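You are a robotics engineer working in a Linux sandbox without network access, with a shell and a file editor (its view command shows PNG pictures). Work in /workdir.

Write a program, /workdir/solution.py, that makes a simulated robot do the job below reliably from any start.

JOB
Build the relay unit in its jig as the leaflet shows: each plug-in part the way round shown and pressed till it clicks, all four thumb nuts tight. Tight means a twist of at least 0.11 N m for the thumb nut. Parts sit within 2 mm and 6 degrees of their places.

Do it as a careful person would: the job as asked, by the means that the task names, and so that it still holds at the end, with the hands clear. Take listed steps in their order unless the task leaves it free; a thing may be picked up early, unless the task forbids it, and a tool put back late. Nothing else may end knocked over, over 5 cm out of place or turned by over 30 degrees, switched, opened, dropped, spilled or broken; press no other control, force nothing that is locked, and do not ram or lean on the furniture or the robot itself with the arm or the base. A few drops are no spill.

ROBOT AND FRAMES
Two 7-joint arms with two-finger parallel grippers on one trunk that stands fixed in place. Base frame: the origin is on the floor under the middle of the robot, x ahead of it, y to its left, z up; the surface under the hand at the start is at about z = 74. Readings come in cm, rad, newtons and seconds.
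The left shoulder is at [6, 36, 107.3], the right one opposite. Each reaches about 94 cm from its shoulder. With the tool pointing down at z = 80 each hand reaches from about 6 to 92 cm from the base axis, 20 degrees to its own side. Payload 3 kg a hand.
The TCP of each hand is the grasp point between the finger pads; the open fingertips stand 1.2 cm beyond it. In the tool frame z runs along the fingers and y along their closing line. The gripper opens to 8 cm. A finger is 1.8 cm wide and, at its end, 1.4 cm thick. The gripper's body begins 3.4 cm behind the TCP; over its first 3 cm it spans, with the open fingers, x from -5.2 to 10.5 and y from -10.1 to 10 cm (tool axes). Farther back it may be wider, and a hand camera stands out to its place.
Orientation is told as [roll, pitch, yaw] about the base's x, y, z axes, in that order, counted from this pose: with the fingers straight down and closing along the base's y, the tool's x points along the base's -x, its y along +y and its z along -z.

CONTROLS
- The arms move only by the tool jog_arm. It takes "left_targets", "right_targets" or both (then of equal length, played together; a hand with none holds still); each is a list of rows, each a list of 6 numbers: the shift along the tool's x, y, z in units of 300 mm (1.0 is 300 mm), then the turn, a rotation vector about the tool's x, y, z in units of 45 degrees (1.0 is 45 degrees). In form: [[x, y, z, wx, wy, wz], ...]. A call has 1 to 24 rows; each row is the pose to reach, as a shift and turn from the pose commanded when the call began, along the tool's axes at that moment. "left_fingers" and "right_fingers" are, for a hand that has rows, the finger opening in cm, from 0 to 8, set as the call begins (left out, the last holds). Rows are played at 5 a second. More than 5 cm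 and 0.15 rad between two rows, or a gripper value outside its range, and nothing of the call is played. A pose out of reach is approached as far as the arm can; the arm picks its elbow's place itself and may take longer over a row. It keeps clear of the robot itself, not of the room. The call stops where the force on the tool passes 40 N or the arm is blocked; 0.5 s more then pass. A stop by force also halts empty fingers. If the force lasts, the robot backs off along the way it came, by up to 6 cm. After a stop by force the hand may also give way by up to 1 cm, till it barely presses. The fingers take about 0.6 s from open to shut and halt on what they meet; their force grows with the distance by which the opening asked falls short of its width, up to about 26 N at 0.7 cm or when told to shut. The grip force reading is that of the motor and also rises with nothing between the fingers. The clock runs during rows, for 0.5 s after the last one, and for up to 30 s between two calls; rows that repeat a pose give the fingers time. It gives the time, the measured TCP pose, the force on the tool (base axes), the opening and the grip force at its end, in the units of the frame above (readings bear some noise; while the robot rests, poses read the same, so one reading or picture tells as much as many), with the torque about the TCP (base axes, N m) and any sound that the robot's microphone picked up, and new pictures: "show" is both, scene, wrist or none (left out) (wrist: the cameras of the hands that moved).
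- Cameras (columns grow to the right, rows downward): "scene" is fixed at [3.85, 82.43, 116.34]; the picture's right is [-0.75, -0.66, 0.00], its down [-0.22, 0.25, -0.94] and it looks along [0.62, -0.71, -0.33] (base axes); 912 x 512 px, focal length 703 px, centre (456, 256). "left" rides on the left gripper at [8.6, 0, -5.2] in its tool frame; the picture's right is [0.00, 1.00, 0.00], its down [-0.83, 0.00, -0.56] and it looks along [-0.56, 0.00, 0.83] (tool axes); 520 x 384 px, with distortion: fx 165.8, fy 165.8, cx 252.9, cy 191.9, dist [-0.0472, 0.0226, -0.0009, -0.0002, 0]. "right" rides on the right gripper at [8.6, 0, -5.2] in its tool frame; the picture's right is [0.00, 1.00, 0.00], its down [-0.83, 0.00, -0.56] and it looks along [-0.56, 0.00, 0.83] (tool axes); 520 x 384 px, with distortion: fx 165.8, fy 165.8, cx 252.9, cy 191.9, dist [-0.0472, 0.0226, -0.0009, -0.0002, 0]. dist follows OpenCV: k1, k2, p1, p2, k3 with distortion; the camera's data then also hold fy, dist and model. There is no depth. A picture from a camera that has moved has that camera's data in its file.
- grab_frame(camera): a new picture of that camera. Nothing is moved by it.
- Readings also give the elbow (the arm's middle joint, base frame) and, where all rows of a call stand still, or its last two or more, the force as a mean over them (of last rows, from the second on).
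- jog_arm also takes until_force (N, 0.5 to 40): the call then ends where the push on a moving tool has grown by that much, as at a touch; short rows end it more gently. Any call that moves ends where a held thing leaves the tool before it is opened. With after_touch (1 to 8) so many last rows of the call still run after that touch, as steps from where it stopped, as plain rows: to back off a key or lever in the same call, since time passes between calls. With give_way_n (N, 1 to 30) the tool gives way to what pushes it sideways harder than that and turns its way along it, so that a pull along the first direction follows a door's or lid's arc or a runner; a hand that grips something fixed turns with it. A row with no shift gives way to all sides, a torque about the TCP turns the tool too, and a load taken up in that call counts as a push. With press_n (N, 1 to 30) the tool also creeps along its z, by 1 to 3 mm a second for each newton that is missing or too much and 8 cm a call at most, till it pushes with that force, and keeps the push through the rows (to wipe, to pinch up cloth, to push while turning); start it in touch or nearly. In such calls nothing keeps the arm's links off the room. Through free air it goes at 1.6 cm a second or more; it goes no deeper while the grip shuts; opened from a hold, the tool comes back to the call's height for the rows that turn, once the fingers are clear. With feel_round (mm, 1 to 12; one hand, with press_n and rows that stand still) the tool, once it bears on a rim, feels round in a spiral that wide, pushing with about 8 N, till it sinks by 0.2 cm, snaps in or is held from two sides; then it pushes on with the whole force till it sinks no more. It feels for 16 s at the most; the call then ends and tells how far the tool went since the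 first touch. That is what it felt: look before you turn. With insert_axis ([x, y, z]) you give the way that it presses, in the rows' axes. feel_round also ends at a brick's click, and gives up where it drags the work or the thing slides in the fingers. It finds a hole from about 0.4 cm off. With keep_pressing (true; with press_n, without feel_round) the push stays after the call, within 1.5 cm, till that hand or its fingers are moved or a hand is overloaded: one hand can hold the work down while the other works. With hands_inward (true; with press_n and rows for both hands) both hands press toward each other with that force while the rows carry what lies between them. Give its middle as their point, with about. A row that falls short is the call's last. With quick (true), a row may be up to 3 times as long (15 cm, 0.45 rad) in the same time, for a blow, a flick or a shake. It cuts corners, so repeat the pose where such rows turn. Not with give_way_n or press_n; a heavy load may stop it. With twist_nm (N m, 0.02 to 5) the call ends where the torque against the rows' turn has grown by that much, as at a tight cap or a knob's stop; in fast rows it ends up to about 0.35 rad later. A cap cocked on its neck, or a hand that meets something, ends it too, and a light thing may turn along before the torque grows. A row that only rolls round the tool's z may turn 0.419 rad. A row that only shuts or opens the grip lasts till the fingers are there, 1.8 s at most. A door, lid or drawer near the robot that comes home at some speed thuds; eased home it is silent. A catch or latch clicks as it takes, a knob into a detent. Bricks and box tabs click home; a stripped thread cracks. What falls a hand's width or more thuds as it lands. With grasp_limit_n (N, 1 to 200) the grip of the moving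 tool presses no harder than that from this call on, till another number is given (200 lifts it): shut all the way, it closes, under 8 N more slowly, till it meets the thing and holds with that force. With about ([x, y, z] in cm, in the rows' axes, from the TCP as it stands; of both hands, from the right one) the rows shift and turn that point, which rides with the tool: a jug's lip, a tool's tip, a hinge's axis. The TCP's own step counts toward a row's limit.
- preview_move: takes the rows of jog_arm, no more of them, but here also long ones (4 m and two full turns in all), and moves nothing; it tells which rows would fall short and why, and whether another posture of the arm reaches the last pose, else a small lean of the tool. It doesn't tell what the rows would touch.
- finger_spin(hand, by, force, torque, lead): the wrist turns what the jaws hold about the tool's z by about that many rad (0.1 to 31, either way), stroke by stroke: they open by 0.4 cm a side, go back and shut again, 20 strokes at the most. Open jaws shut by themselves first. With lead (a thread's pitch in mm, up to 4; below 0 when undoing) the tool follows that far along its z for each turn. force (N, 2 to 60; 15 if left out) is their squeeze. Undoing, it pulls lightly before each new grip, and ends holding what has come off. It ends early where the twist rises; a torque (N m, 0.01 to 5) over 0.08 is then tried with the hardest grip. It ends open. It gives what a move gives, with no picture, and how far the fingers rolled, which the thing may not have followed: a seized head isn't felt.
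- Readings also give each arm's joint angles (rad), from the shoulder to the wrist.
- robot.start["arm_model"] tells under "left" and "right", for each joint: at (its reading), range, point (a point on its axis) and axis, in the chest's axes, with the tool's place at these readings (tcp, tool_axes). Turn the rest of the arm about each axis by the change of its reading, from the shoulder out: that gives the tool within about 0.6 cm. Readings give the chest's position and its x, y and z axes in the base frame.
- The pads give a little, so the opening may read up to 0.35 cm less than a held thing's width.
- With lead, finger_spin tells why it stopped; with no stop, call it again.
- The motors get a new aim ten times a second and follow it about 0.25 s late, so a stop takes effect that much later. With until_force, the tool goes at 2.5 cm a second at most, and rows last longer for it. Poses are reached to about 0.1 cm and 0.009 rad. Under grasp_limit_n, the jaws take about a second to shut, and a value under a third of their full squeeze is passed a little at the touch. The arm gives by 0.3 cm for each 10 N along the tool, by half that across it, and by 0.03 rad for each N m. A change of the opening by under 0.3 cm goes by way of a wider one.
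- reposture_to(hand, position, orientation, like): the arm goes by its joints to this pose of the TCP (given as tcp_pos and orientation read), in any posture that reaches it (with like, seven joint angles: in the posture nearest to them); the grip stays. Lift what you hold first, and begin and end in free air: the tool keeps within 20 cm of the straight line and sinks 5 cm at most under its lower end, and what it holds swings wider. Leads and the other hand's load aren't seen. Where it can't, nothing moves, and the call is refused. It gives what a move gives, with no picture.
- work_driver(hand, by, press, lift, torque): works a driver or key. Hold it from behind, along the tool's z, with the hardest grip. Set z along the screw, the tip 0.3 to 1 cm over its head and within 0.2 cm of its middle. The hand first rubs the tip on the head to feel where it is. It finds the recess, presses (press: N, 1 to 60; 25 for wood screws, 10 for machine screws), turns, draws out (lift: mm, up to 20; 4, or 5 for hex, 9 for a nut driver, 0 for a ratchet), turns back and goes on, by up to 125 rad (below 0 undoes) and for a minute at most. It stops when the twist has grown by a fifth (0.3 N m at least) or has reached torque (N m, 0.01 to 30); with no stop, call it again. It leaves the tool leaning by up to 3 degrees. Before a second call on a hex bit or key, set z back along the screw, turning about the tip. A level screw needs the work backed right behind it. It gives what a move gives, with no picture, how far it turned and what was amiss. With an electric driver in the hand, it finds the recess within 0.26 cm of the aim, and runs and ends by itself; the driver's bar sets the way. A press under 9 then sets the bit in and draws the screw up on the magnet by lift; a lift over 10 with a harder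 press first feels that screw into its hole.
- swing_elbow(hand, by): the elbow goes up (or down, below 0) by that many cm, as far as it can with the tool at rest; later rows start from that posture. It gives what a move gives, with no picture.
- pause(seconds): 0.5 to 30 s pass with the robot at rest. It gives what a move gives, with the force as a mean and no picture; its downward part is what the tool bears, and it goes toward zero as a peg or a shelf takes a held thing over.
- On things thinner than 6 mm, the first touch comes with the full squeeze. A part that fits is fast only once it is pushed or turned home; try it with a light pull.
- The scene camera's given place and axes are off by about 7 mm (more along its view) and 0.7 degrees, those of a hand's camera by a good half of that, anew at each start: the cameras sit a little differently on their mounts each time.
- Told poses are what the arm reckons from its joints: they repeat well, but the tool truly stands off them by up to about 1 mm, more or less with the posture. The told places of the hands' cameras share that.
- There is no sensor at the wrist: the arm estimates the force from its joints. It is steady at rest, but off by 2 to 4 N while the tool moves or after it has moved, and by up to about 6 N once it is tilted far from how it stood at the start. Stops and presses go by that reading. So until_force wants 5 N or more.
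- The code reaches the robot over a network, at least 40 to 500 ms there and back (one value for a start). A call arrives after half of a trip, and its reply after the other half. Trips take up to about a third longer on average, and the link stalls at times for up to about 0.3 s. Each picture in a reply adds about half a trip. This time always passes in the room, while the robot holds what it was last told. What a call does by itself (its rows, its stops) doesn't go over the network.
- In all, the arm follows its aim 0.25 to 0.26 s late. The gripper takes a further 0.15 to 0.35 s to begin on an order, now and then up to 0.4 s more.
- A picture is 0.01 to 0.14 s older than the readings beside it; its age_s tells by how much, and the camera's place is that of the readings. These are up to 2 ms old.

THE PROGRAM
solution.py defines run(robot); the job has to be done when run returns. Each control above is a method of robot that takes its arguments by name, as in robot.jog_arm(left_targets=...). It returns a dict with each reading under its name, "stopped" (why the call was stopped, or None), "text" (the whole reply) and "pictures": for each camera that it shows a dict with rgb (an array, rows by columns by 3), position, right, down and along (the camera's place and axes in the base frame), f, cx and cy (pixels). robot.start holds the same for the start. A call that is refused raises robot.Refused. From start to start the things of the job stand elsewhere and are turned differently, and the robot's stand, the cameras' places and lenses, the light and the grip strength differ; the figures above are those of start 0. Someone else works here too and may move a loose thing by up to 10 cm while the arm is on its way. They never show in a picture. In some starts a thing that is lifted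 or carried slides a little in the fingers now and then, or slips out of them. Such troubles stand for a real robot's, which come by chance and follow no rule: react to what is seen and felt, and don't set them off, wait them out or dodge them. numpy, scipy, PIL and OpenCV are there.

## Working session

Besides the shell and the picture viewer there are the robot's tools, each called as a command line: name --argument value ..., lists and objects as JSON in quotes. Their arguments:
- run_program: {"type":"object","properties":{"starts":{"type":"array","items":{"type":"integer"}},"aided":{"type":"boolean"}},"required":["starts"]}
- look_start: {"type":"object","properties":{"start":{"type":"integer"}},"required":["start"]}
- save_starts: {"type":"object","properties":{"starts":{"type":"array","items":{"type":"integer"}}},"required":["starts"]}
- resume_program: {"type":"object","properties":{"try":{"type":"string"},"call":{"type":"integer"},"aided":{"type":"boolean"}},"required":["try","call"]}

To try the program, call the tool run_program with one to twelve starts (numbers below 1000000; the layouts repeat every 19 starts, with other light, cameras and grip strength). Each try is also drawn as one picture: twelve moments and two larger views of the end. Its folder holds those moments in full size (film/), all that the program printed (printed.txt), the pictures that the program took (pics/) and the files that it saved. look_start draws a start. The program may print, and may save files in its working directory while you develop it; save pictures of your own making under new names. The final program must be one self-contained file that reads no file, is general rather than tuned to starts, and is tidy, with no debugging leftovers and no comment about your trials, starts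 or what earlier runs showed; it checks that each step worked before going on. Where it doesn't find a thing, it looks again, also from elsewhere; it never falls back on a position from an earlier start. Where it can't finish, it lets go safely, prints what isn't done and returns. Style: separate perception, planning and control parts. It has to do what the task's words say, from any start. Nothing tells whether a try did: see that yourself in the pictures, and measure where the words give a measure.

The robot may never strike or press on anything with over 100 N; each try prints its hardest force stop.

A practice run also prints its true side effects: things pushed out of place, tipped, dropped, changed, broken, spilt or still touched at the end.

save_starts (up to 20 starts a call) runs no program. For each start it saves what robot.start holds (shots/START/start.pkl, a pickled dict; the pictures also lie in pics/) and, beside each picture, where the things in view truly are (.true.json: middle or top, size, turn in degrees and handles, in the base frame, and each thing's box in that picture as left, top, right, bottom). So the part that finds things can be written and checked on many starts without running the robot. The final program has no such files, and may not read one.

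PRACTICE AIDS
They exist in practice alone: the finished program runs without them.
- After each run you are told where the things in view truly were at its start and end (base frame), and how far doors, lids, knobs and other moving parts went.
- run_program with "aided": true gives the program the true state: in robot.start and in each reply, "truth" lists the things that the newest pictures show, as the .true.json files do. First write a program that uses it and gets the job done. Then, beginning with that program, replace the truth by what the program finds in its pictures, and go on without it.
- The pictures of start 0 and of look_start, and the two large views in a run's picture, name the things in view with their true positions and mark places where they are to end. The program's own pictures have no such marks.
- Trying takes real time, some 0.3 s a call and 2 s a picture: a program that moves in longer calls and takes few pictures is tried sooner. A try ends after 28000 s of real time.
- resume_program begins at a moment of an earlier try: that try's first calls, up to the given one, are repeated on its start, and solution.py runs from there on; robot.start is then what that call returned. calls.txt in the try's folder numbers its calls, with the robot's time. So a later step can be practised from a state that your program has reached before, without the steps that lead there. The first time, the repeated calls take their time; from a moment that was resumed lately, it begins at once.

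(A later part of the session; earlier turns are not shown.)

View /tmp/a.png

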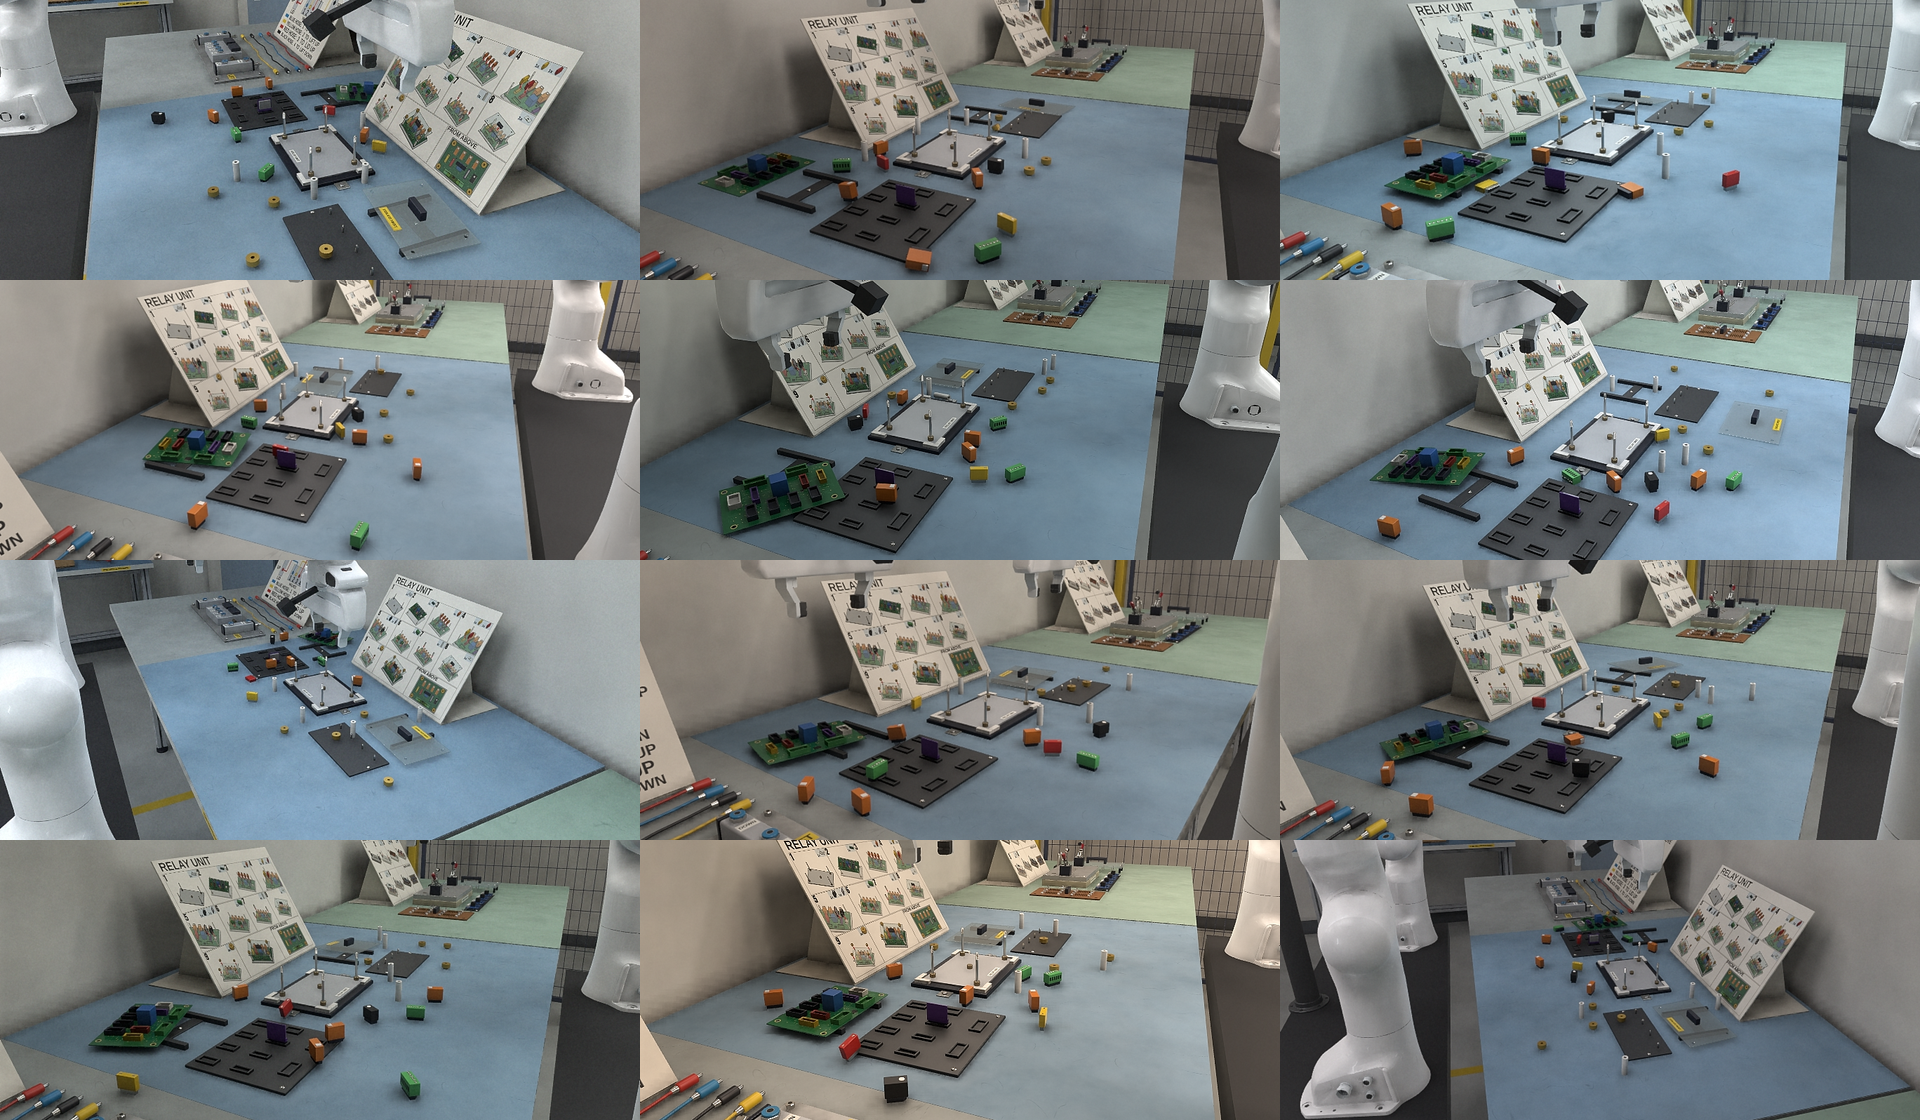

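View /workdir/runs/002_start1/pics/000_scene.png

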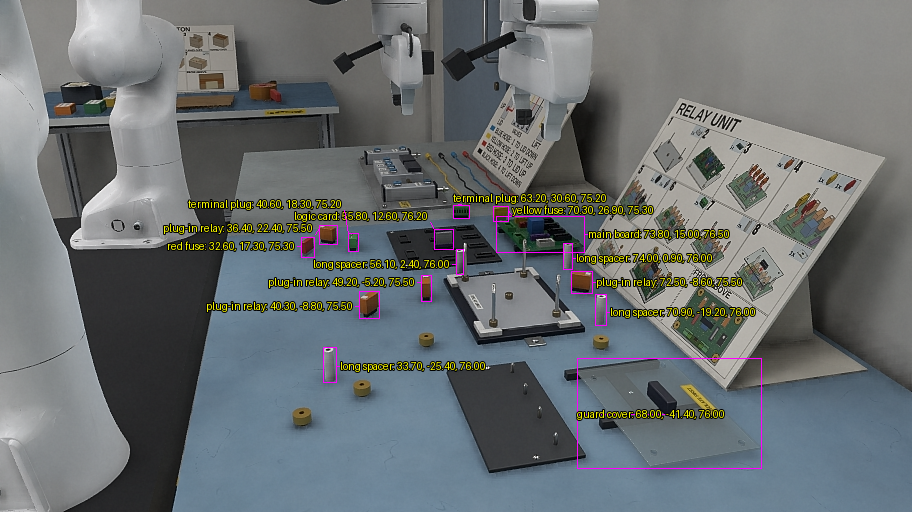

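```bash
cd /workdir && ls -R runs; python3 -c "
from PIL import Image
im=Image.open('shots/1/pics/000_scene.png')
im.crop((570,100,900,400)).resize((1320,1200),Image.LANCZOS).save('/tmp/a.png')"
```

```text
runs:
002_start1

runs/002_start1:
pics

runs/002_start1/pics:
000_left.json
000_left.png
000_right.json
000_right.png
000_scene.json
000_scene.png
```

View /tmp/a.png

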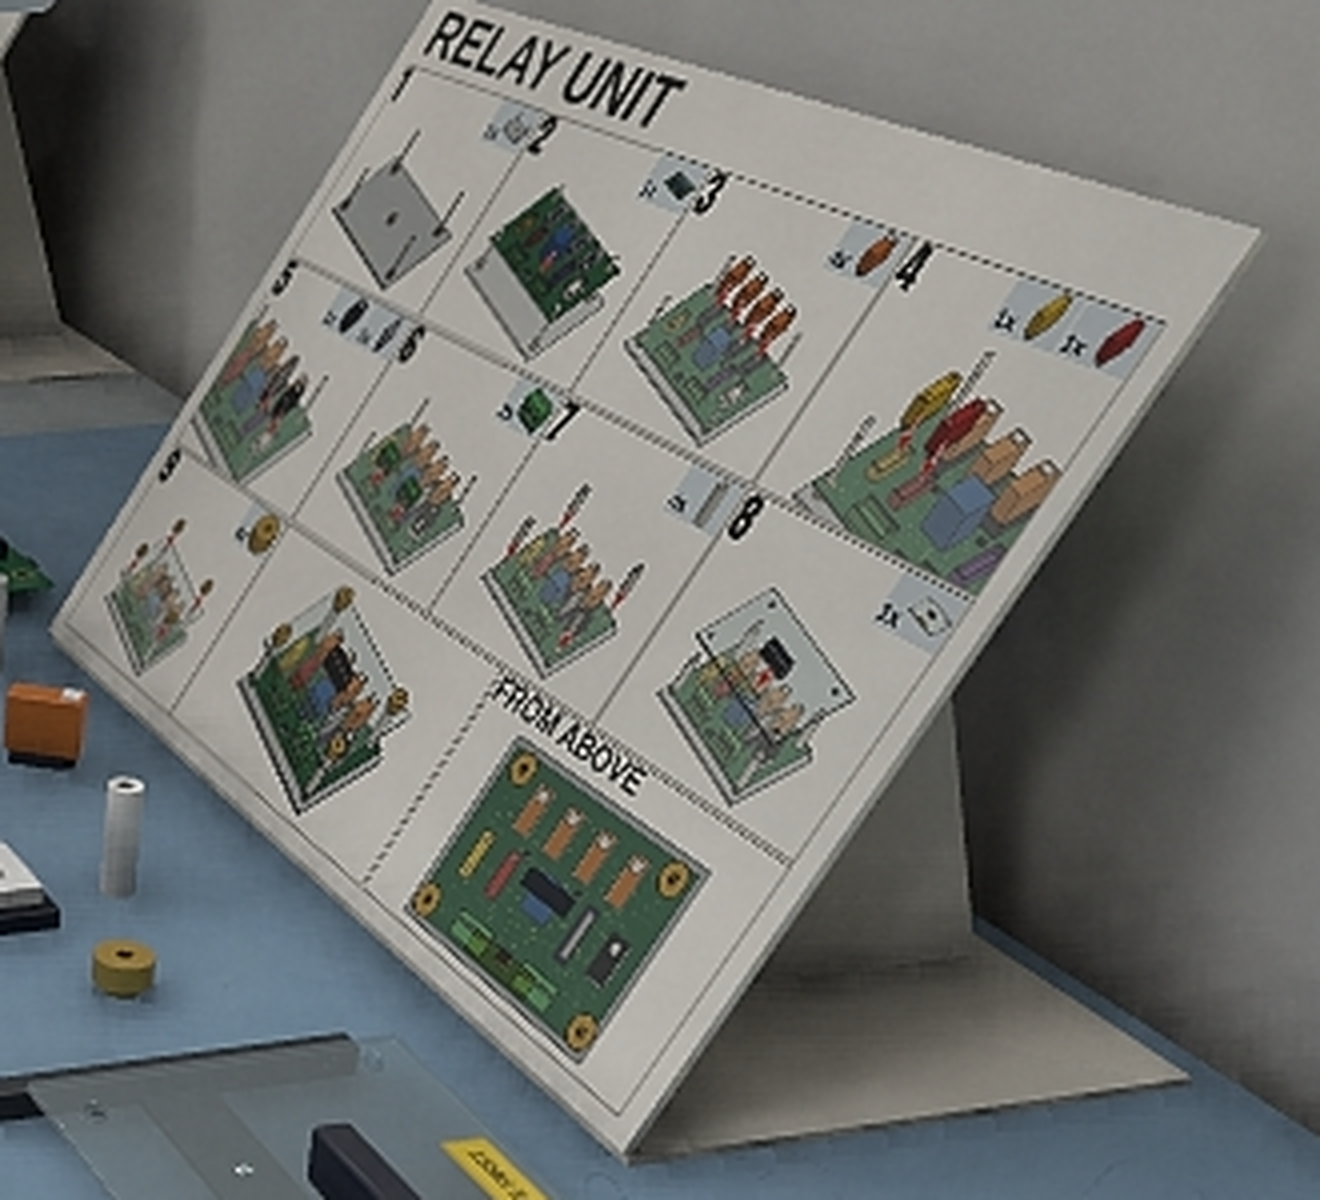

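```bash
mkdir -p /workdir/dev && cd /workdir && cat > dev/xlib.py <<'EOF'
import time, pickle, os, sys
import numpy as np
from scipy.spatial.transform import Rotation as Rot
R0=np.diag([-1.,1,-1])
def rpy(r,p,y): return Rot.from_euler('xyz',[r,p,y]).as_matrix()@R0
def rpyd(r,p,y): return rpy(*np.radians([r,p,y]))
class X:
    def __init__(s,robot):
        s.r=robot; s.last=robot.start; s.shots=[]
    def pose(s,h):
        return rpy(*s.last[h+'_orientation']),np.array(s.last[h+'_tcp_pos'])
    def rows(s,h,R,p,step=4.5,ang=0.14):
        Rc,pc=s.pose(h)
        d=Rc.T@(np.array(p)-pc); w=Rot.from_matrix(Rc.T@R).as_rotvec()
        n=int(max(1,np.ceil(np.linalg.norm(d)/step),np.ceil(np.linalg.norm(w)/ang)))
        return [list(map(float,np.r_[d*k/n/30,w*k/n/(np.pi/4)])) for k in range(1,n+1)]
    def go(s,h,p,R=None,fingers=None,step=4.5,**kw):
        if R is None: R=s.pose(h)[0]
        while True:
            rows=s.rows(h,R,p,step)
            a={h+'_targets':rows[:24]}
            if fingers is not None: a[h+'_fingers']=fingers
            s.last=s.r.jog_arm(**a,**kw)
            if s.last['stopped']: print('STOP',s.last['stopped']); break
            if len(rows)<=24: break
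        return s.last
    def grip(s,h,w,**kw):
        s.last=s.r.jog_arm(**{h+'_targets':[[0]*6],h+'_fingers':w},**kw); return s.last
    def shot(s,h,name=''):
        r=s.r.grab_frame(camera=h)
        d=dict(r['pictures'][h]); d['name']=name; d['cam']=h; d['reply']={k:v for k,v in r.items() if k!='pictures'}
        d['last']={k:v for k,v in s.last.items() if k!='pictures'}
        s.shots.append(d); return d
    def look(s,h,target,R,dist,name=''):
        cam=np.array([8.6,0,-5.2]); al=np.array([-.56,0,.828])
        s.go(h,np.array(target)-R@(cam+al*dist),R); return s.shot(h,name)
    def save(s): pickle.dump(s.shots,open('shots.pkl','wb'))
EOF
cat dev/xlib.py > solution.py; cat >> solution.py <<'EOF'
def run(robot):
    x=X(robot)
    print(robot.start.get('truth'))
    t=time.time()
    r=x.go('left',[50,35,100]); print(r['text']); print({k:v for k,v in r.items() if k not in('text',)}); print(time.time()-t)
    t=time.time()
    x.look('right',[84,-12,86],rpyd(0,-25,0),24,'leaf'); print(time.time()-t); print(x.shots[-1]['reply'])
    for y in (0,-12,-22):
        for (xx,z) in ((87,91),(84,85),(81,80)):
            x.look('right',[xx,y,z],rpyd(0,-10,0),17,'leaf')
    print(time.time()-t)
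    x.go('right',[58,-35,100],rpyd(0,0,0))
    x.save()
EOF
```

```text
(no output)
```

run_program --starts '[1]' --aided true

```text
start 1: the program ran to its end; ended at 23 s after 22 calls; force stops 0; side effects: none; picture: runs/003_start1/film.png
truly, at the start (base frame, cm): main board middle [73.8, 15.0, 76.5], turned -90.0 degrees; long spacer middle [74.0, 0.9, 76.0], turned -76.0 degrees; long spacer middle [56.1, 2.4, 76.0], turned 71.0 degrees; long spacer middle [33.7, -25.4, 76.0], turned -97.0 degrees; long spacer middle [70.9, -19.2, 76.0], turned -19.0 degrees; guard cover middle [68.0, -41.4, 76.0], turned 90.0 degrees; plug-in relay middle [40.3, -8.8, 75.5], turned 138.0 degrees; plug-in relay middle [49.2, -5.2, 75.5], turned -10.0 degrees; plug-in relay middle [36.4, 22.4, 75.5], turned 52.0 degrees; plug-in relay middle [72.5, -8.6, 75.5], turned -124.0 degrees; red fuse middle [32.6, 17.3, 75.3], turned 150.0 degrees; yellow fuse middle [70.3, 26.9, 75.3], turned -80.0 degrees; logic card middle [55.8, 12.6, 76.2], turned -90.0 degrees; power converter middle [89.4, 6.9, 75.3], turned -38.0 degrees; terminal plug middle [40.6, 18.3, 75.2], turned 82.0 degrees; terminal plug middle [63.2, 30.6, 75.2], turned -13.0 degrees
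truly, at the end (base frame, cm): main board middle [73.8, 15.0, 76.5], turned -90.0 degrees; long spacer middle [74.0, 0.9, 76.0], turned -76.0 degrees; long spacer middle [56.1, 2.4, 76.0], turned 71.0 degrees; long spacer middle [33.7, -25.4, 76.0], turned -97.0 degrees; long spacer middle [70.9, -19.2, 76.0], turned -19.0 degrees; guard cover middle [68.0, -41.4, 76.0], turned 90.0 degrees; plug-in relay middle [40.3, -8.8, 75.5], turned 138.0 degrees; plug-in relay middle [49.2, -5.2, 75.5], turned -10.0 degrees; plug-in relay middle [36.4, 22.4, 75.5], turned 52.0 degrees; plug-in relay middle [72.5, -8.6, 75.5], turned -124.0 degrees; red fuse middle [32.6, 17.3, 75.3], turned 150.0 degrees; yellow fuse middle [70.3, 26.9, 75.3], turned -80.0 degrees; logic card middle [55.8, 12.6, 76.2], turned -90.0 degrees; power converter middle [89.4, 6.9, 75.3], turned -38.0 degrees; terminal plug middle [40.6, 18.3, 75.2], turned 82.0 degrees; terminal plug middle [63.2, 30.6, 75.2], turned -13.0 degrees
, 18.3, 75.2], 'size': [3.2, 1.5, 2.4], 'yaw': 82.0, 'tilt': 0, 'foot_top_z': [74.0, 76.4]}, {'name': 'terminal plug', 'centre': [63.2, 30.6, 75.2], 'size': [3.2, 1.5, 2.4], 'yaw': -13.0, 'tilt': 0, 'foot_top_z': [74.0, 76.4]}], 'pictures': {}}
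1.1302950382232666
2.897047519683838
{'stopped': None, 'text': 'taken', 'taken': '', 'truth': [{'name': 'main board', 'centre': [73.8, 15.0, 76.5], 'size': [17.0, 11.0, 3.0], 'yaw': -90.0, 'tilt': 0, 'foot_top_z': [75.0, 78.0]}, {'name': 'long spacer', 'centre': [74.0, 0.9, 76.0], 'size': [1.2, 1.2, 4.0], 'yaw': -76.0, 'tilt': 0, 'foot_top_z': [74.0, 78.0]}, {'name': 'long spacer', 'centre': [56.1, 2.4, 76.0], 'size': [1.2, 1.2, 4.0], 'yaw': 71.0, 'tilt': 0, 'foot_top_z': [74.0, 78.0]}, {'name': 'long spacer', 'centre': [33.7, -25.4, 76.0], 'size': [1.2, 1.2, 4.0], 'yaw': -97.0, 'tilt': 0, 'foot_top_z': [74.0, 78.0]}, {'name': 'long spacer', 'centre': [70.9, -19.2, 76.0], 'size': [1.2, 1.2, 4.0], 'yaw': -19.0, 'tilt': 0, 'foot_top_z': [74.0, 78.0]}, {'name': 'guard cover', 'centre': [68.0, -41.4, 76.0], 'size': [18.0, 12.0, 2.1], 'yaw': 90.0, 'tilt': 0, 'foot_top_z': [75.0, 77.1]}, {'name': 'plug-in relay', 'centre': [40.3, -8.8, 75.5], 'size': [1.3, 2.9, 3.0], 'yaw': 138.0, 'tilt': 0, 'foot_top_z': [74.0, 77.0]}, {'name': 'plug-in relay', 'centre': [49.2, -5.2, 75.5], 'size': [1.3, 2.9, 3.0], 'yaw': -10.0, 'tilt': 0, 'foot_top_z': [74.0, 77.0]}, {'name': 'plug-in relay', 'centre': [36.4, 22.4, 75.5], 'size': [1.3, 2.9, 3.0], 'yaw': 52.0, 'tilt': 0, 'foot_top_z': [74.0, 77.0]}, {'name': 'plug-in relay', 'centre': [72.5, -8.6, 75.5], 'size': [1.3, 2.9, 3.0], 'yaw': -124.0, 'tilt': 0, 'foot_top_z': [74.0, 77.0]}, {'name': 'red fuse', 'centre': [32.6, 17.3, 75.3], 'size': [0.9, 2.9, 2.7], 'yaw': 150.0, 'tilt': 0, 'foot_top_z': [74.0, 76.7]}, {'name': 'yellow fuse', 'centre': [70.3, 26.9, 75.3], 'size': [0.9, 2.9, 2.7], 'yaw': -80.0, 'tilt': 0, 'foot_top_z': [74.0, 76.7]}, {'name': 'logic card', 'centre': [55.8, 12.6, 76.2], 'size': [0.7, 3.4, 3.5], 'yaw': -90.0, 'tilt': 0,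 'foot_top_z': [74.5, 78.0]}, {'name': 'power converter', 'centre': [89.4, 6.9, 75.3], 'size': [1.6, 2.7, 2.6], 'yaw': -38.0, 'tilt': 0, 'foot_top_z': [74.0, 76.6]}, {'name': 'terminal plug', 'centre': [40.6, 18.3, 75.2], 'size': [3.2, 1.5, 2.4], 'yaw': 82.0, 'tilt': 0, 'foot_top_z': [74.0, 76.4]}, {'name': 'terminal plug', 'centre': [63.2, 30.6, 75.2], 'size': [3.2, 1.5, 2.4], 'yaw': -13.0, 'tilt': 0, 'foot_top_z': [74.0, 76.4]}]}
20.887171268463135
```

```bash
cd /workdir && ls -R runs/003_start1 | head -70 | tr '\n' ' '; cut -c1-400 runs/003_start1/printed.txt | head -30; head -5 runs/003_start1/calls.txt | cut -c1-300; df -h /workdir | tail -1
cat > dev/mont.py <<'EOF'
import pickle,sys,numpy as np,cv2
def mont(imgs,cols,out='/tmp/a.png',scale=1,interp=cv2.INTER_CUBIC):
    imgs=[cv2.resize(np.ascontiguousarray(i),None,fx=scale,fy=scale,interpolation=interp if scale>1 else cv2.INTER_AREA) if scale!=1 else i for i in imgs]
    h=max(i.shape[0] for i in imgs); w=max(i.shape[1] for i in imgs)
    rows=-(-len(imgs)//cols); W=np.zeros((rows*h,cols*w,3),np.uint8)
    for k,i in enumerate(imgs): W[k//cols*h:k//cols*h+i.shape[0],k%cols*w:k%cols*w+i.shape[1]]=i
    cv2.imwrite(out,W[...,::-1])
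EOF
python3 -c "
import sys; sys.path.insert(0,'dev')
from mont import *
S=pickle.load(open('runs/003_start1/shots.pkl','rb'))
mont([s['rgb'][:300,60:460][::-1,::-1] for s in S[1:]],3,scale=1.5)"
```

```text
runs/003_start1: calls.txt film film.png pics printed.txt shots.pkl solution.py  runs/003_start1/film: 00_0s.png 01_0s.png 02_6s.png 03_6s.png 04_12s.png 05_12s.png 06_17s.png 07_17s.png 08_23s.png 09_23s.png 10_23s.png 11_23s.png  runs/003_start1/pics: 000_left.json 000_left.png 000_right.json 000_right.png 000_scene.json 000_scene.png 003_right.json 003_right.png 006_right.json 006_right.png 008_right.json 008_right.png 010_right.json 010_right.png 013_right.json 013_right.png 015_right.json 015_right.png 017_right.json 017_right.png 020_right.json 020_right.png 022_right.json 022_right.png 024_right.json 024_right.png [{'name': 'main board', 'centre': [73.8, 15.0, 76.5], 'size': [17.0, 11.0, 3.0], 'yaw': -90.0, 'tilt': 0, 'foot_top_z': [75.0, 78.0]}, {'name': 'long spacer', 'centre': [74.0, 0.9, 76.0], 'size': [1.2, 1.2, 4.0], 'yaw': -76.0, 'tilt': 0, 'foot_top_z': [74.0, 78.0]}, {'name': 'long spacer', 'centre': [56.1, 2.4, 76.0], 'size': [1.2, 1.2, 4.0], 'yaw': 71.0, 'tilt': 0, 'foot_top_z': [74.0, 78.0]}, {'
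time_s: 1.4
left_tcp_pos: [50.01, 34.99, 100.07]
left_orientation: [-0.004, 0.0, 0.0]
left_force: [-1.0, -3.4, 2.9]
left_moment: [0.33, -0.21, -0.03]
left_gripper_width: 8.0
left_finger_force: 0.1
left_joint angles: [0.143, -0.229, -0.12, 2.52, -0.031, 0.848, 0.045]
left_elbow: [7.0, 36.92, 139.89]
right_tcp_pos: [59.21, -23.08, 103.12]
right_orientation: [0.0, 0.0, 0.0]
right_force: [-0.3, 0.9, -0.5]
right_moment: [-0.12, -0.04, -0.06]
right_gripper_width: 8.0
right_finger_force: 0.1
right_joint angles: [0.154, 0.042, 0.086, 2.126, -0.005, 0.976, 0.241]
right_elbow: [15.31, -33.79, 138.49]
left joints allow a turn about the tool's z of: [3.84, -2.094]
chest position: [-0.01, -0.03, 107.31]
chest axes: [[1.0, 0.0001, 0.0], [-0.0001, 1.0, 0.0003], [0.0, -0.0003, 1.0]]
{'stopped': None, 'time_s': 1.4, 'left_tcp_pos': [50.01, 34.99, 100.07], 'left_orientation': [-0.004, 0.0, 0.0], 'left_force': [-1.0, -3.4, 2.9], 'left_moment': [0.33, -0.21, -0.03], 'left_gripper_width': 8.0, 'left_finger_force': 0.1, 'left_joint angles': [0.143, -0.229, -0.12, 2.52, -0.031, 0.848, 0.045], 'left_elbow': [7.0, 36.92, 139.89], 'right_tcp_pos': [59.21, -23.08, 103.12], 'right_orient
1.1302950382232666
2.897047519683838
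{'stopped': None, 'text': 'taken', 'taken': '', 'truth': [{'name': 'main board', 'centre': [73.8, 15.0, 76.5], 'size': [17.0, 11.0, 3.0], 'yaw': -90.0, 'tilt': 0, 'foot_top_z': [75.0, 78.0]}, {'name': 'long spacer', 'centre': [74.0, 0.9, 76.0], 'size': [1.2, 1.2, 4.0], 'yaw': -76.0, 'tilt': 0, 'foot_top_z': [74.0, 78.0]}, {'name': 'long spacer', 'centre': [56.1, 2.4, 76.0], 'size': [1.2, 1.2, 4.0]
20.887171268463135
1 1.4 s jog_arm
2 3.9 s jog_arm
3 4.0 s grab_frame
4 6.2 s jog_arm
5 6.4 s grab_frame
/dev/vda        252G  1.4G   80G   2% /
```

View /tmp/a.png

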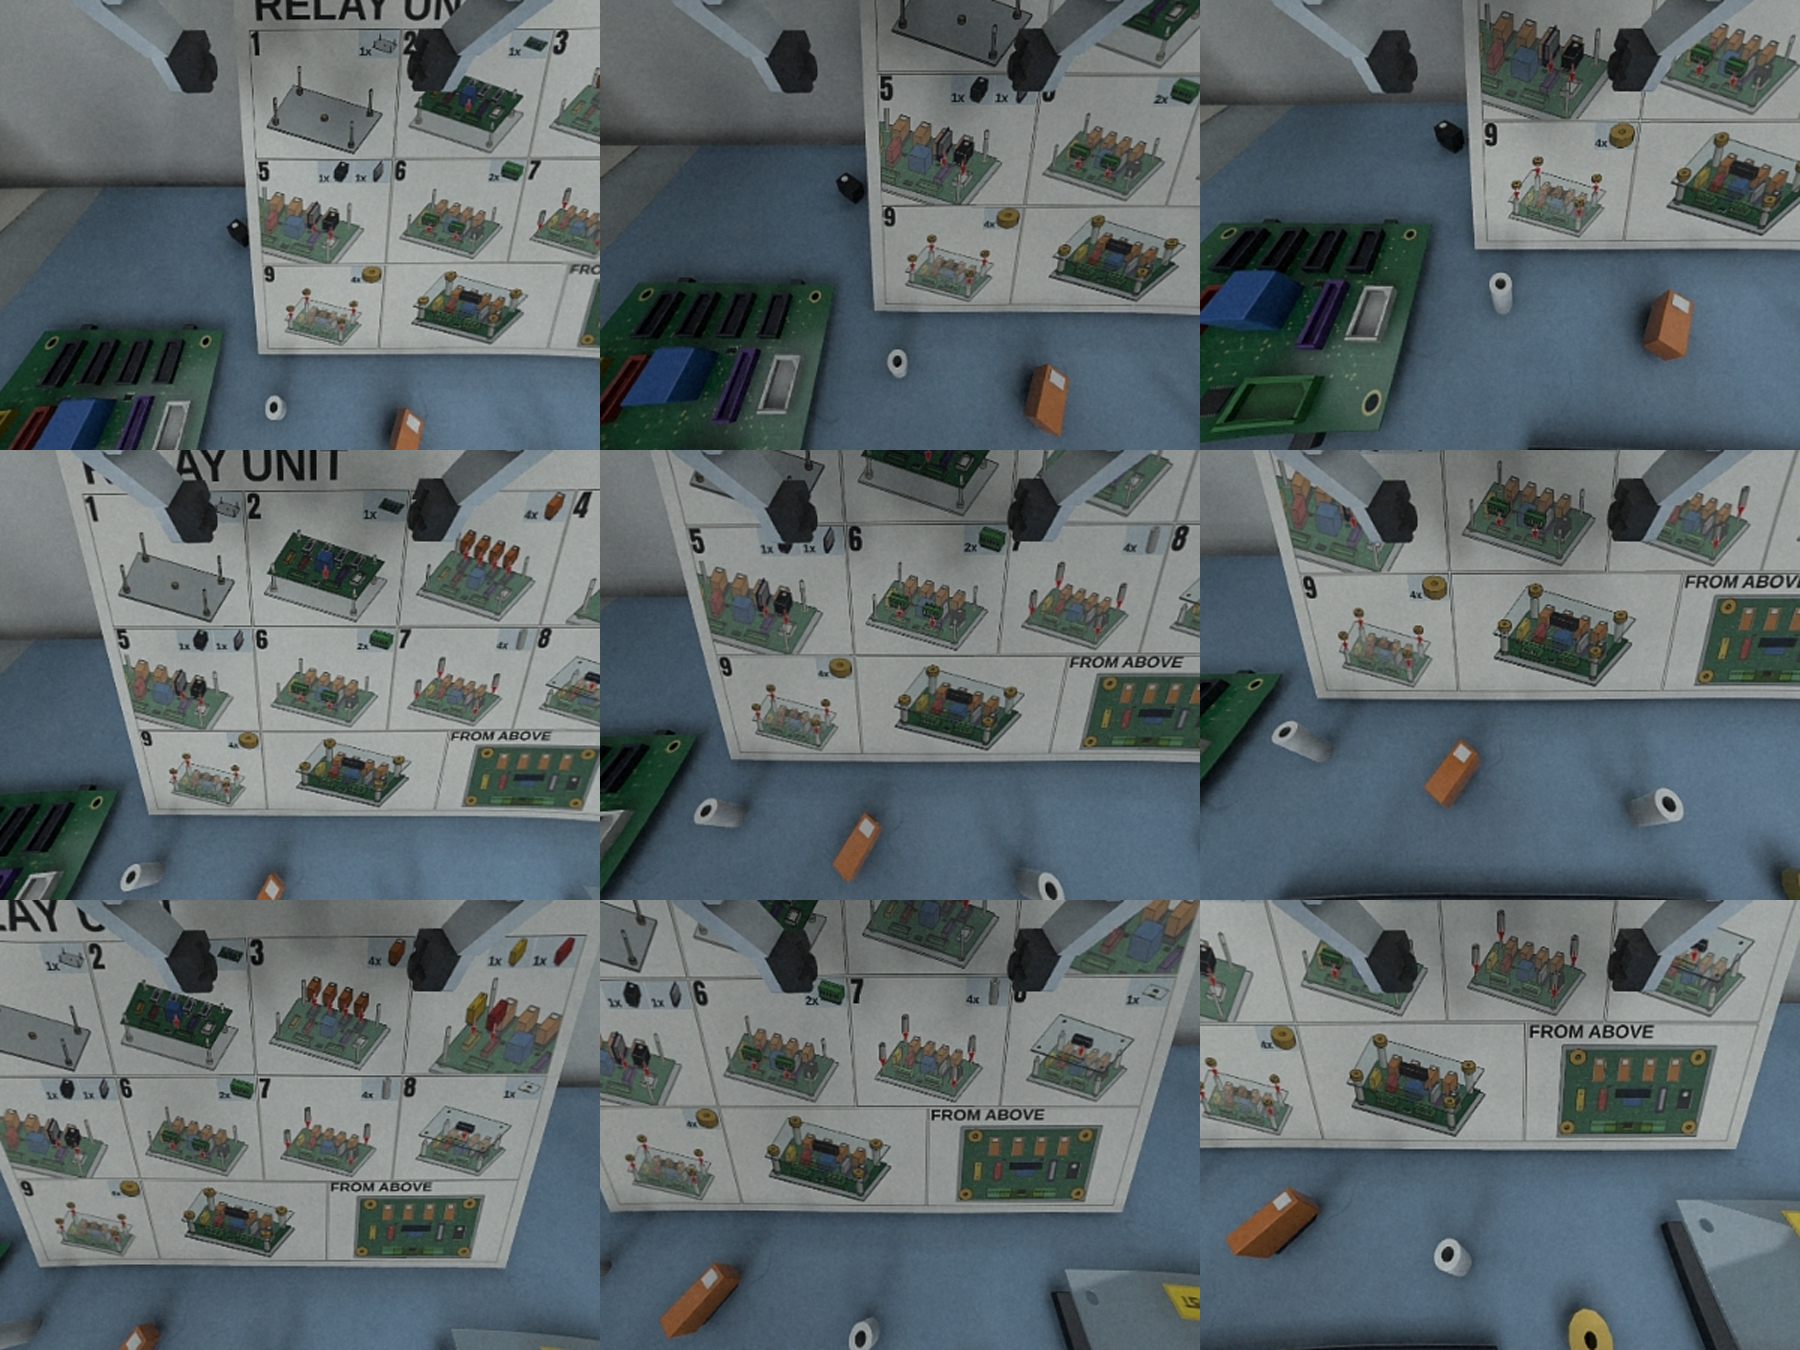

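```bash
cd /workdir && cat > dev/geo.py <<'EOF'
import numpy as np, cv2, pickle, sys
sys.path.insert(0,'/workdir/dev')
from mont import mont
from scipy.spatial.transform import Rotation as Rot
from scipy.optimize import least_squares
np.set_printoptions(precision=3,suppress=True,linewidth=160)
def K(s): return np.array([[s['f'],0,s['cx']],[0,s.get('fy',s['f']),s['cy']],[0,0,1]])
def Rc(s): return np.c_[s['right'],s['down'],s['along']]
def rays(s,uv):
    u=cv2.undistortPointsIter(np.asarray(uv,float).reshape(-1,1,2),K(s),np.array(s.get('dist',np.zeros(5))),None,None,(3,50,1e-9)).reshape(-1,2)
    d=np.c_[u,np.ones(len(u))]@Rc(s).T
    return d/np.linalg.norm(d,axis=1)[:,None]
def proj(s,P):
    c=(np.asarray(P,float)-s['position'])@Rc(s); x=c[...,0]/c[...,2]; y=c[...,1]/c[...,2]
    k1,k2,p1,p2,k3=s.get('dist',np.zeros(5)); r=x*x+y*y; g=1+k1*r+k2*r*r
    return np.stack([s['f']*(x*g+2*p1*x*y+p2*(r+2*x*x))+s['cx'],s.get('fy',s['f'])*(y*g+p1*(r+2*y*y)+2*p2*x*y)+s['cy']],-1)
def tri(os,ds):
    A=sum(np.eye(3)-np.outer(d,d) for d in ds); b=sum((np.eye(3)-np.outer(d,d))@o for o,d in zip(os,ds))
    return np.linalg.solve(A,b)
def rectify(s,o,ex,ey,w,h,ppc):
    X,Y=np.meshgrid((np.arange(int(w*ppc))+.5)/ppc-w/2,h/2-(np.arange(int(h*ppc))+.5)/ppc)
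    uv=proj(s,np.asarray(o)+X[...,None]*np.asarray(ex)+Y[...,None]*np.asarray(ey)).astype(np.float32)
    return cv2.remap(s['rgb'],uv[...,0],uv[...,1],cv2.INTER_CUBIC)
EOF
python3 -c "
import sys; sys.path.insert(0,'dev')
from geo import *
S=pickle.load(open('runs/003_start1/shots.pkl','rb'))
sf=cv2.SIFT_create(); a,b=S[4],S[7]
ka,da=sf.detectAndCompute(a['rgb'],None); kb,db=sf.detectAndCompute(b['rgb'],None)
P=[]
for m,n in cv2.BFMatcher().knnMatch(da,db,k=2):
    if m.distance<.7*n.distance:
        p=tri([a['position'],b['position']],[rays(a,[ka[m.queryIdx].pt])[0],rays(b,[kb[m.trainIdx].pt])[0]])
        if np.linalg.norm(proj(a,p)-ka[m.queryIdx].pt)<1 and 70<p[0]<100: P.append(p)
P=np.array(P); c=np.median(P,0); u,s,vt=np.linalg.svd(P-P.mean(0)); print(len(P),P.mean(0),s,vt[2])
n=vt[2]*np.sign(vt[2][2]); ex=np.cross([0,0,1],n); ex/=np.linalg.norm(ex); ey=np.cross(n,ex); print(ex,ey)
mont([rectify(S[0],P.mean(0),ex,ey,40,36,20)],1)
"
```

```text
180 [ 83.938 -16.059  85.527] [168.318 103.63   13.822] [-0.875  0.015  0.485]
[-0.017 -1.     0.   ] [ 0.485 -0.008  0.875]
```

View /tmp/a.png

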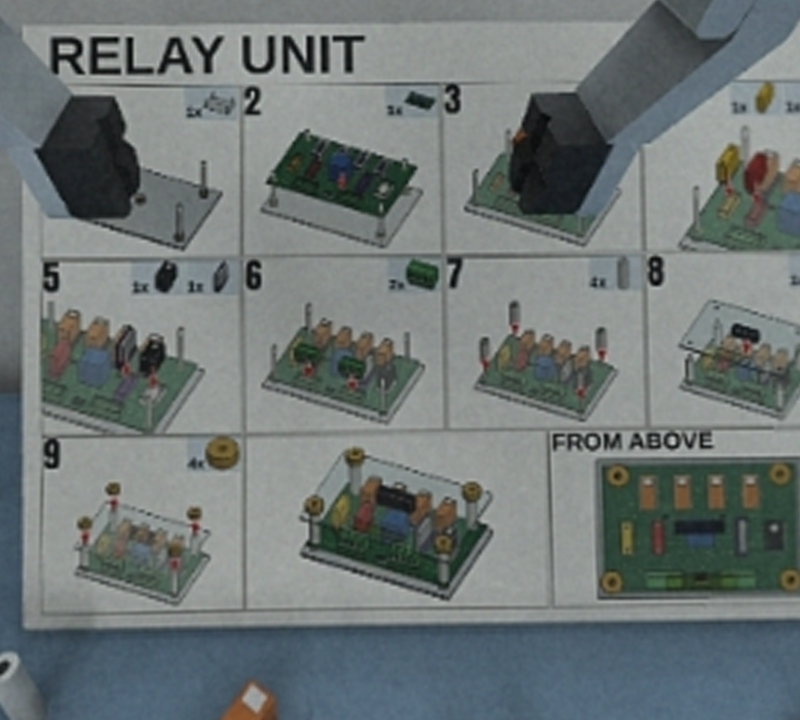

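```bash
cd /workdir && cat dev/xlib.py > solution.py; cat >> solution.py <<'EOF'
def run(robot):
    x=X(robot)
    x.go('left',[45,40,100])
    o=np.array([83.94,-16.06,85.53]); n=np.array([-.875,.015,.485]); ex=np.array([-.017,-1,0]); ey=np.array([.485,-.008,.875])
    R=rpyd(0,-55,0)
    x.go('right',[72,-12,98],R)
    for a,b in ((-13.7,.7),(-10,3.5),(-3,0),(18,9),(1.5,-8),(16,-8.5)):
        x.go('right',o+a*ex+(b+7)*ey+3.2*n,R,fingers=8); x.shot('right','leaf%g,%g'%(a,b))
    x.go('right',[68,-30,95],R)
    x.go('right',[60,-30,90],rpyd(0,0,0))
    for yaw in (-90,-30,30,90):
        x.go('right',[66,-41.4,86],rpyd(0,0,yaw)); x.shot('right','cover')
    for yaw in (90,45,0,-45,-80):
        x.go('right',[62,-9,87],rpyd(0,0,yaw)); x.shot('right','jig')
    for yaw in (-60,0,60,120):
        x.go('right',[36,-28,81],rpyd(0,0,yaw)); x.shot('right','spacer')
    x.go('right',[40,-40,100],rpyd(0,0,0))
    x.go('left',[45,25,90])
    for yaw in (60,0,-60,-120,-180):
        x.go('left',[38.5,20,80],rpyd(0,0,yaw)); x.shot('left','parts')
    for yaw in (-180,-135,-90,-45,0,45,85):
        x.go('left',[55.8,12.6,80],rpyd(0,0,yaw)); x.shot('left','logic') if yaw in (-180,-135,-90,0,45) else None
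    x.go('left',[60,18,88])
    for yaw in (80,30,-30,-90,-150):
        x.go('left',[72,17,85],rpyd(0,0,yaw)); x.shot('left','board')
    x.save()
EOF
sed -i 's/\[55.8,12.6,80\]/[55.8,12.6,80.5]/' solution.py
```

```text
(no output)
```

run_program --starts '[1]'

```text
start 1: the program ran to its end; ended at 102 s after 77 calls; force stops 0; side effects: none; picture: runs/004_start1/film.png
truly, at the start (base frame, cm): main board middle [73.8, 15.0, 76.5], turned -90.0 degrees; long spacer middle [74.0, 0.9, 76.0], turned -76.0 degrees; long spacer middle [56.1, 2.4, 76.0], turned 71.0 degrees; long spacer middle [33.7, -25.4, 76.0], turned -97.0 degrees; long spacer middle [70.9, -19.2, 76.0], turned -19.0 degrees; guard cover middle [68.0, -41.4, 76.0], turned 90.0 degrees; plug-in relay middle [40.3, -8.8, 75.5], turned 138.0 degrees; plug-in relay middle [49.2, -5.2, 75.5], turned -10.0 degrees; plug-in relay middle [36.4, 22.4, 75.5], turned 52.0 degrees; plug-in relay middle [72.5, -8.6, 75.5], turned -124.0 degrees; red fuse middle [32.6, 17.3, 75.3], turned 150.0 degrees; yellow fuse middle [70.3, 26.9, 75.3], turned -80.0 degrees; logic card middle [55.8, 12.6, 76.2], turned -90.0 degrees; power converter middle [89.4, 6.9, 75.3], turned -38.0 degrees; terminal plug middle [40.6, 18.3, 75.2], turned 82.0 degrees; terminal plug middle [63.2, 30.6, 75.2], turned -13.0 degrees
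truly, at the end (base frame, cm): main board middle [73.8, 15.0, 76.5], turned -90.0 degrees; long spacer middle [74.0, 0.9, 76.0], turned -76.0 degrees; long spacer middle [56.1, 2.4, 76.0], turned 71.0 degrees; long spacer middle [33.7, -25.4, 76.0], turned -97.0 degrees; long spacer middle [70.9, -19.2, 76.0], turned -19.0 degrees; guard cover middle [68.0, -41.4, 76.0], turned 90.0 degrees; plug-in relay middle [40.3, -8.8, 75.5], turned 138.0 degrees; plug-in relay middle [49.2, -5.2, 75.5], turned -10.0 degrees; plug-in relay middle [36.4, 22.4, 75.5], turned 52.0 degrees; plug-in relay middle [72.5, -8.6, 75.5], turned -124.0 degrees; red fuse middle [32.6, 17.3, 75.3], turned 150.0 degrees; yellow fuse middle [70.3, 26.9, 75.3], turned -80.0 degrees; logic card middle [55.8, 12.6, 76.2], turned -90.0 degrees; power converter middle [89.4, 6.9, 75.3], turned -38.0 degrees; terminal plug middle [40.6, 18.3, 75.2], turned 82.0 degrees; terminal plug middle [63.2, 30.6, 75.2], turned -13.0 degrees
```

```bash
cd /workdir && python3 -c "
import sys; sys.path.insert(0,'dev')
from geo import *
S=pickle.load(open('runs/004_start1/shots.pkl','rb'))
o=np.array([83.94,-16.06,85.53]); n=np.array([-.875,.015,.485]); ex=np.array([-.017,-1,0]); ey=np.array([.485,-.008,.875])
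mont([rectify(s,o+a*ex+b*ey,ex,ey,11,9,50) for s,(a,b) in zip(S,((-13.7,.7),(-10,3.5),(-3,0),(18,9),(0,-8),(15,-8.5)))],3)
mont([s['rgb'][20:300,110:400][::-1,::-1] for s in S if s['name'] in('parts',)]+[s['rgb'][20:300,110:400][::-1,::-1] for s in S if s['name'] in('spacer',)][:1],3,'/tmp/b.png',2)
mont([s['rgb'][170:260,208:298][::-1,::-1] for s in S if s['name'] in('logic',)],5,'/tmp/c.png',4)
"
```

```text
(no output)
```

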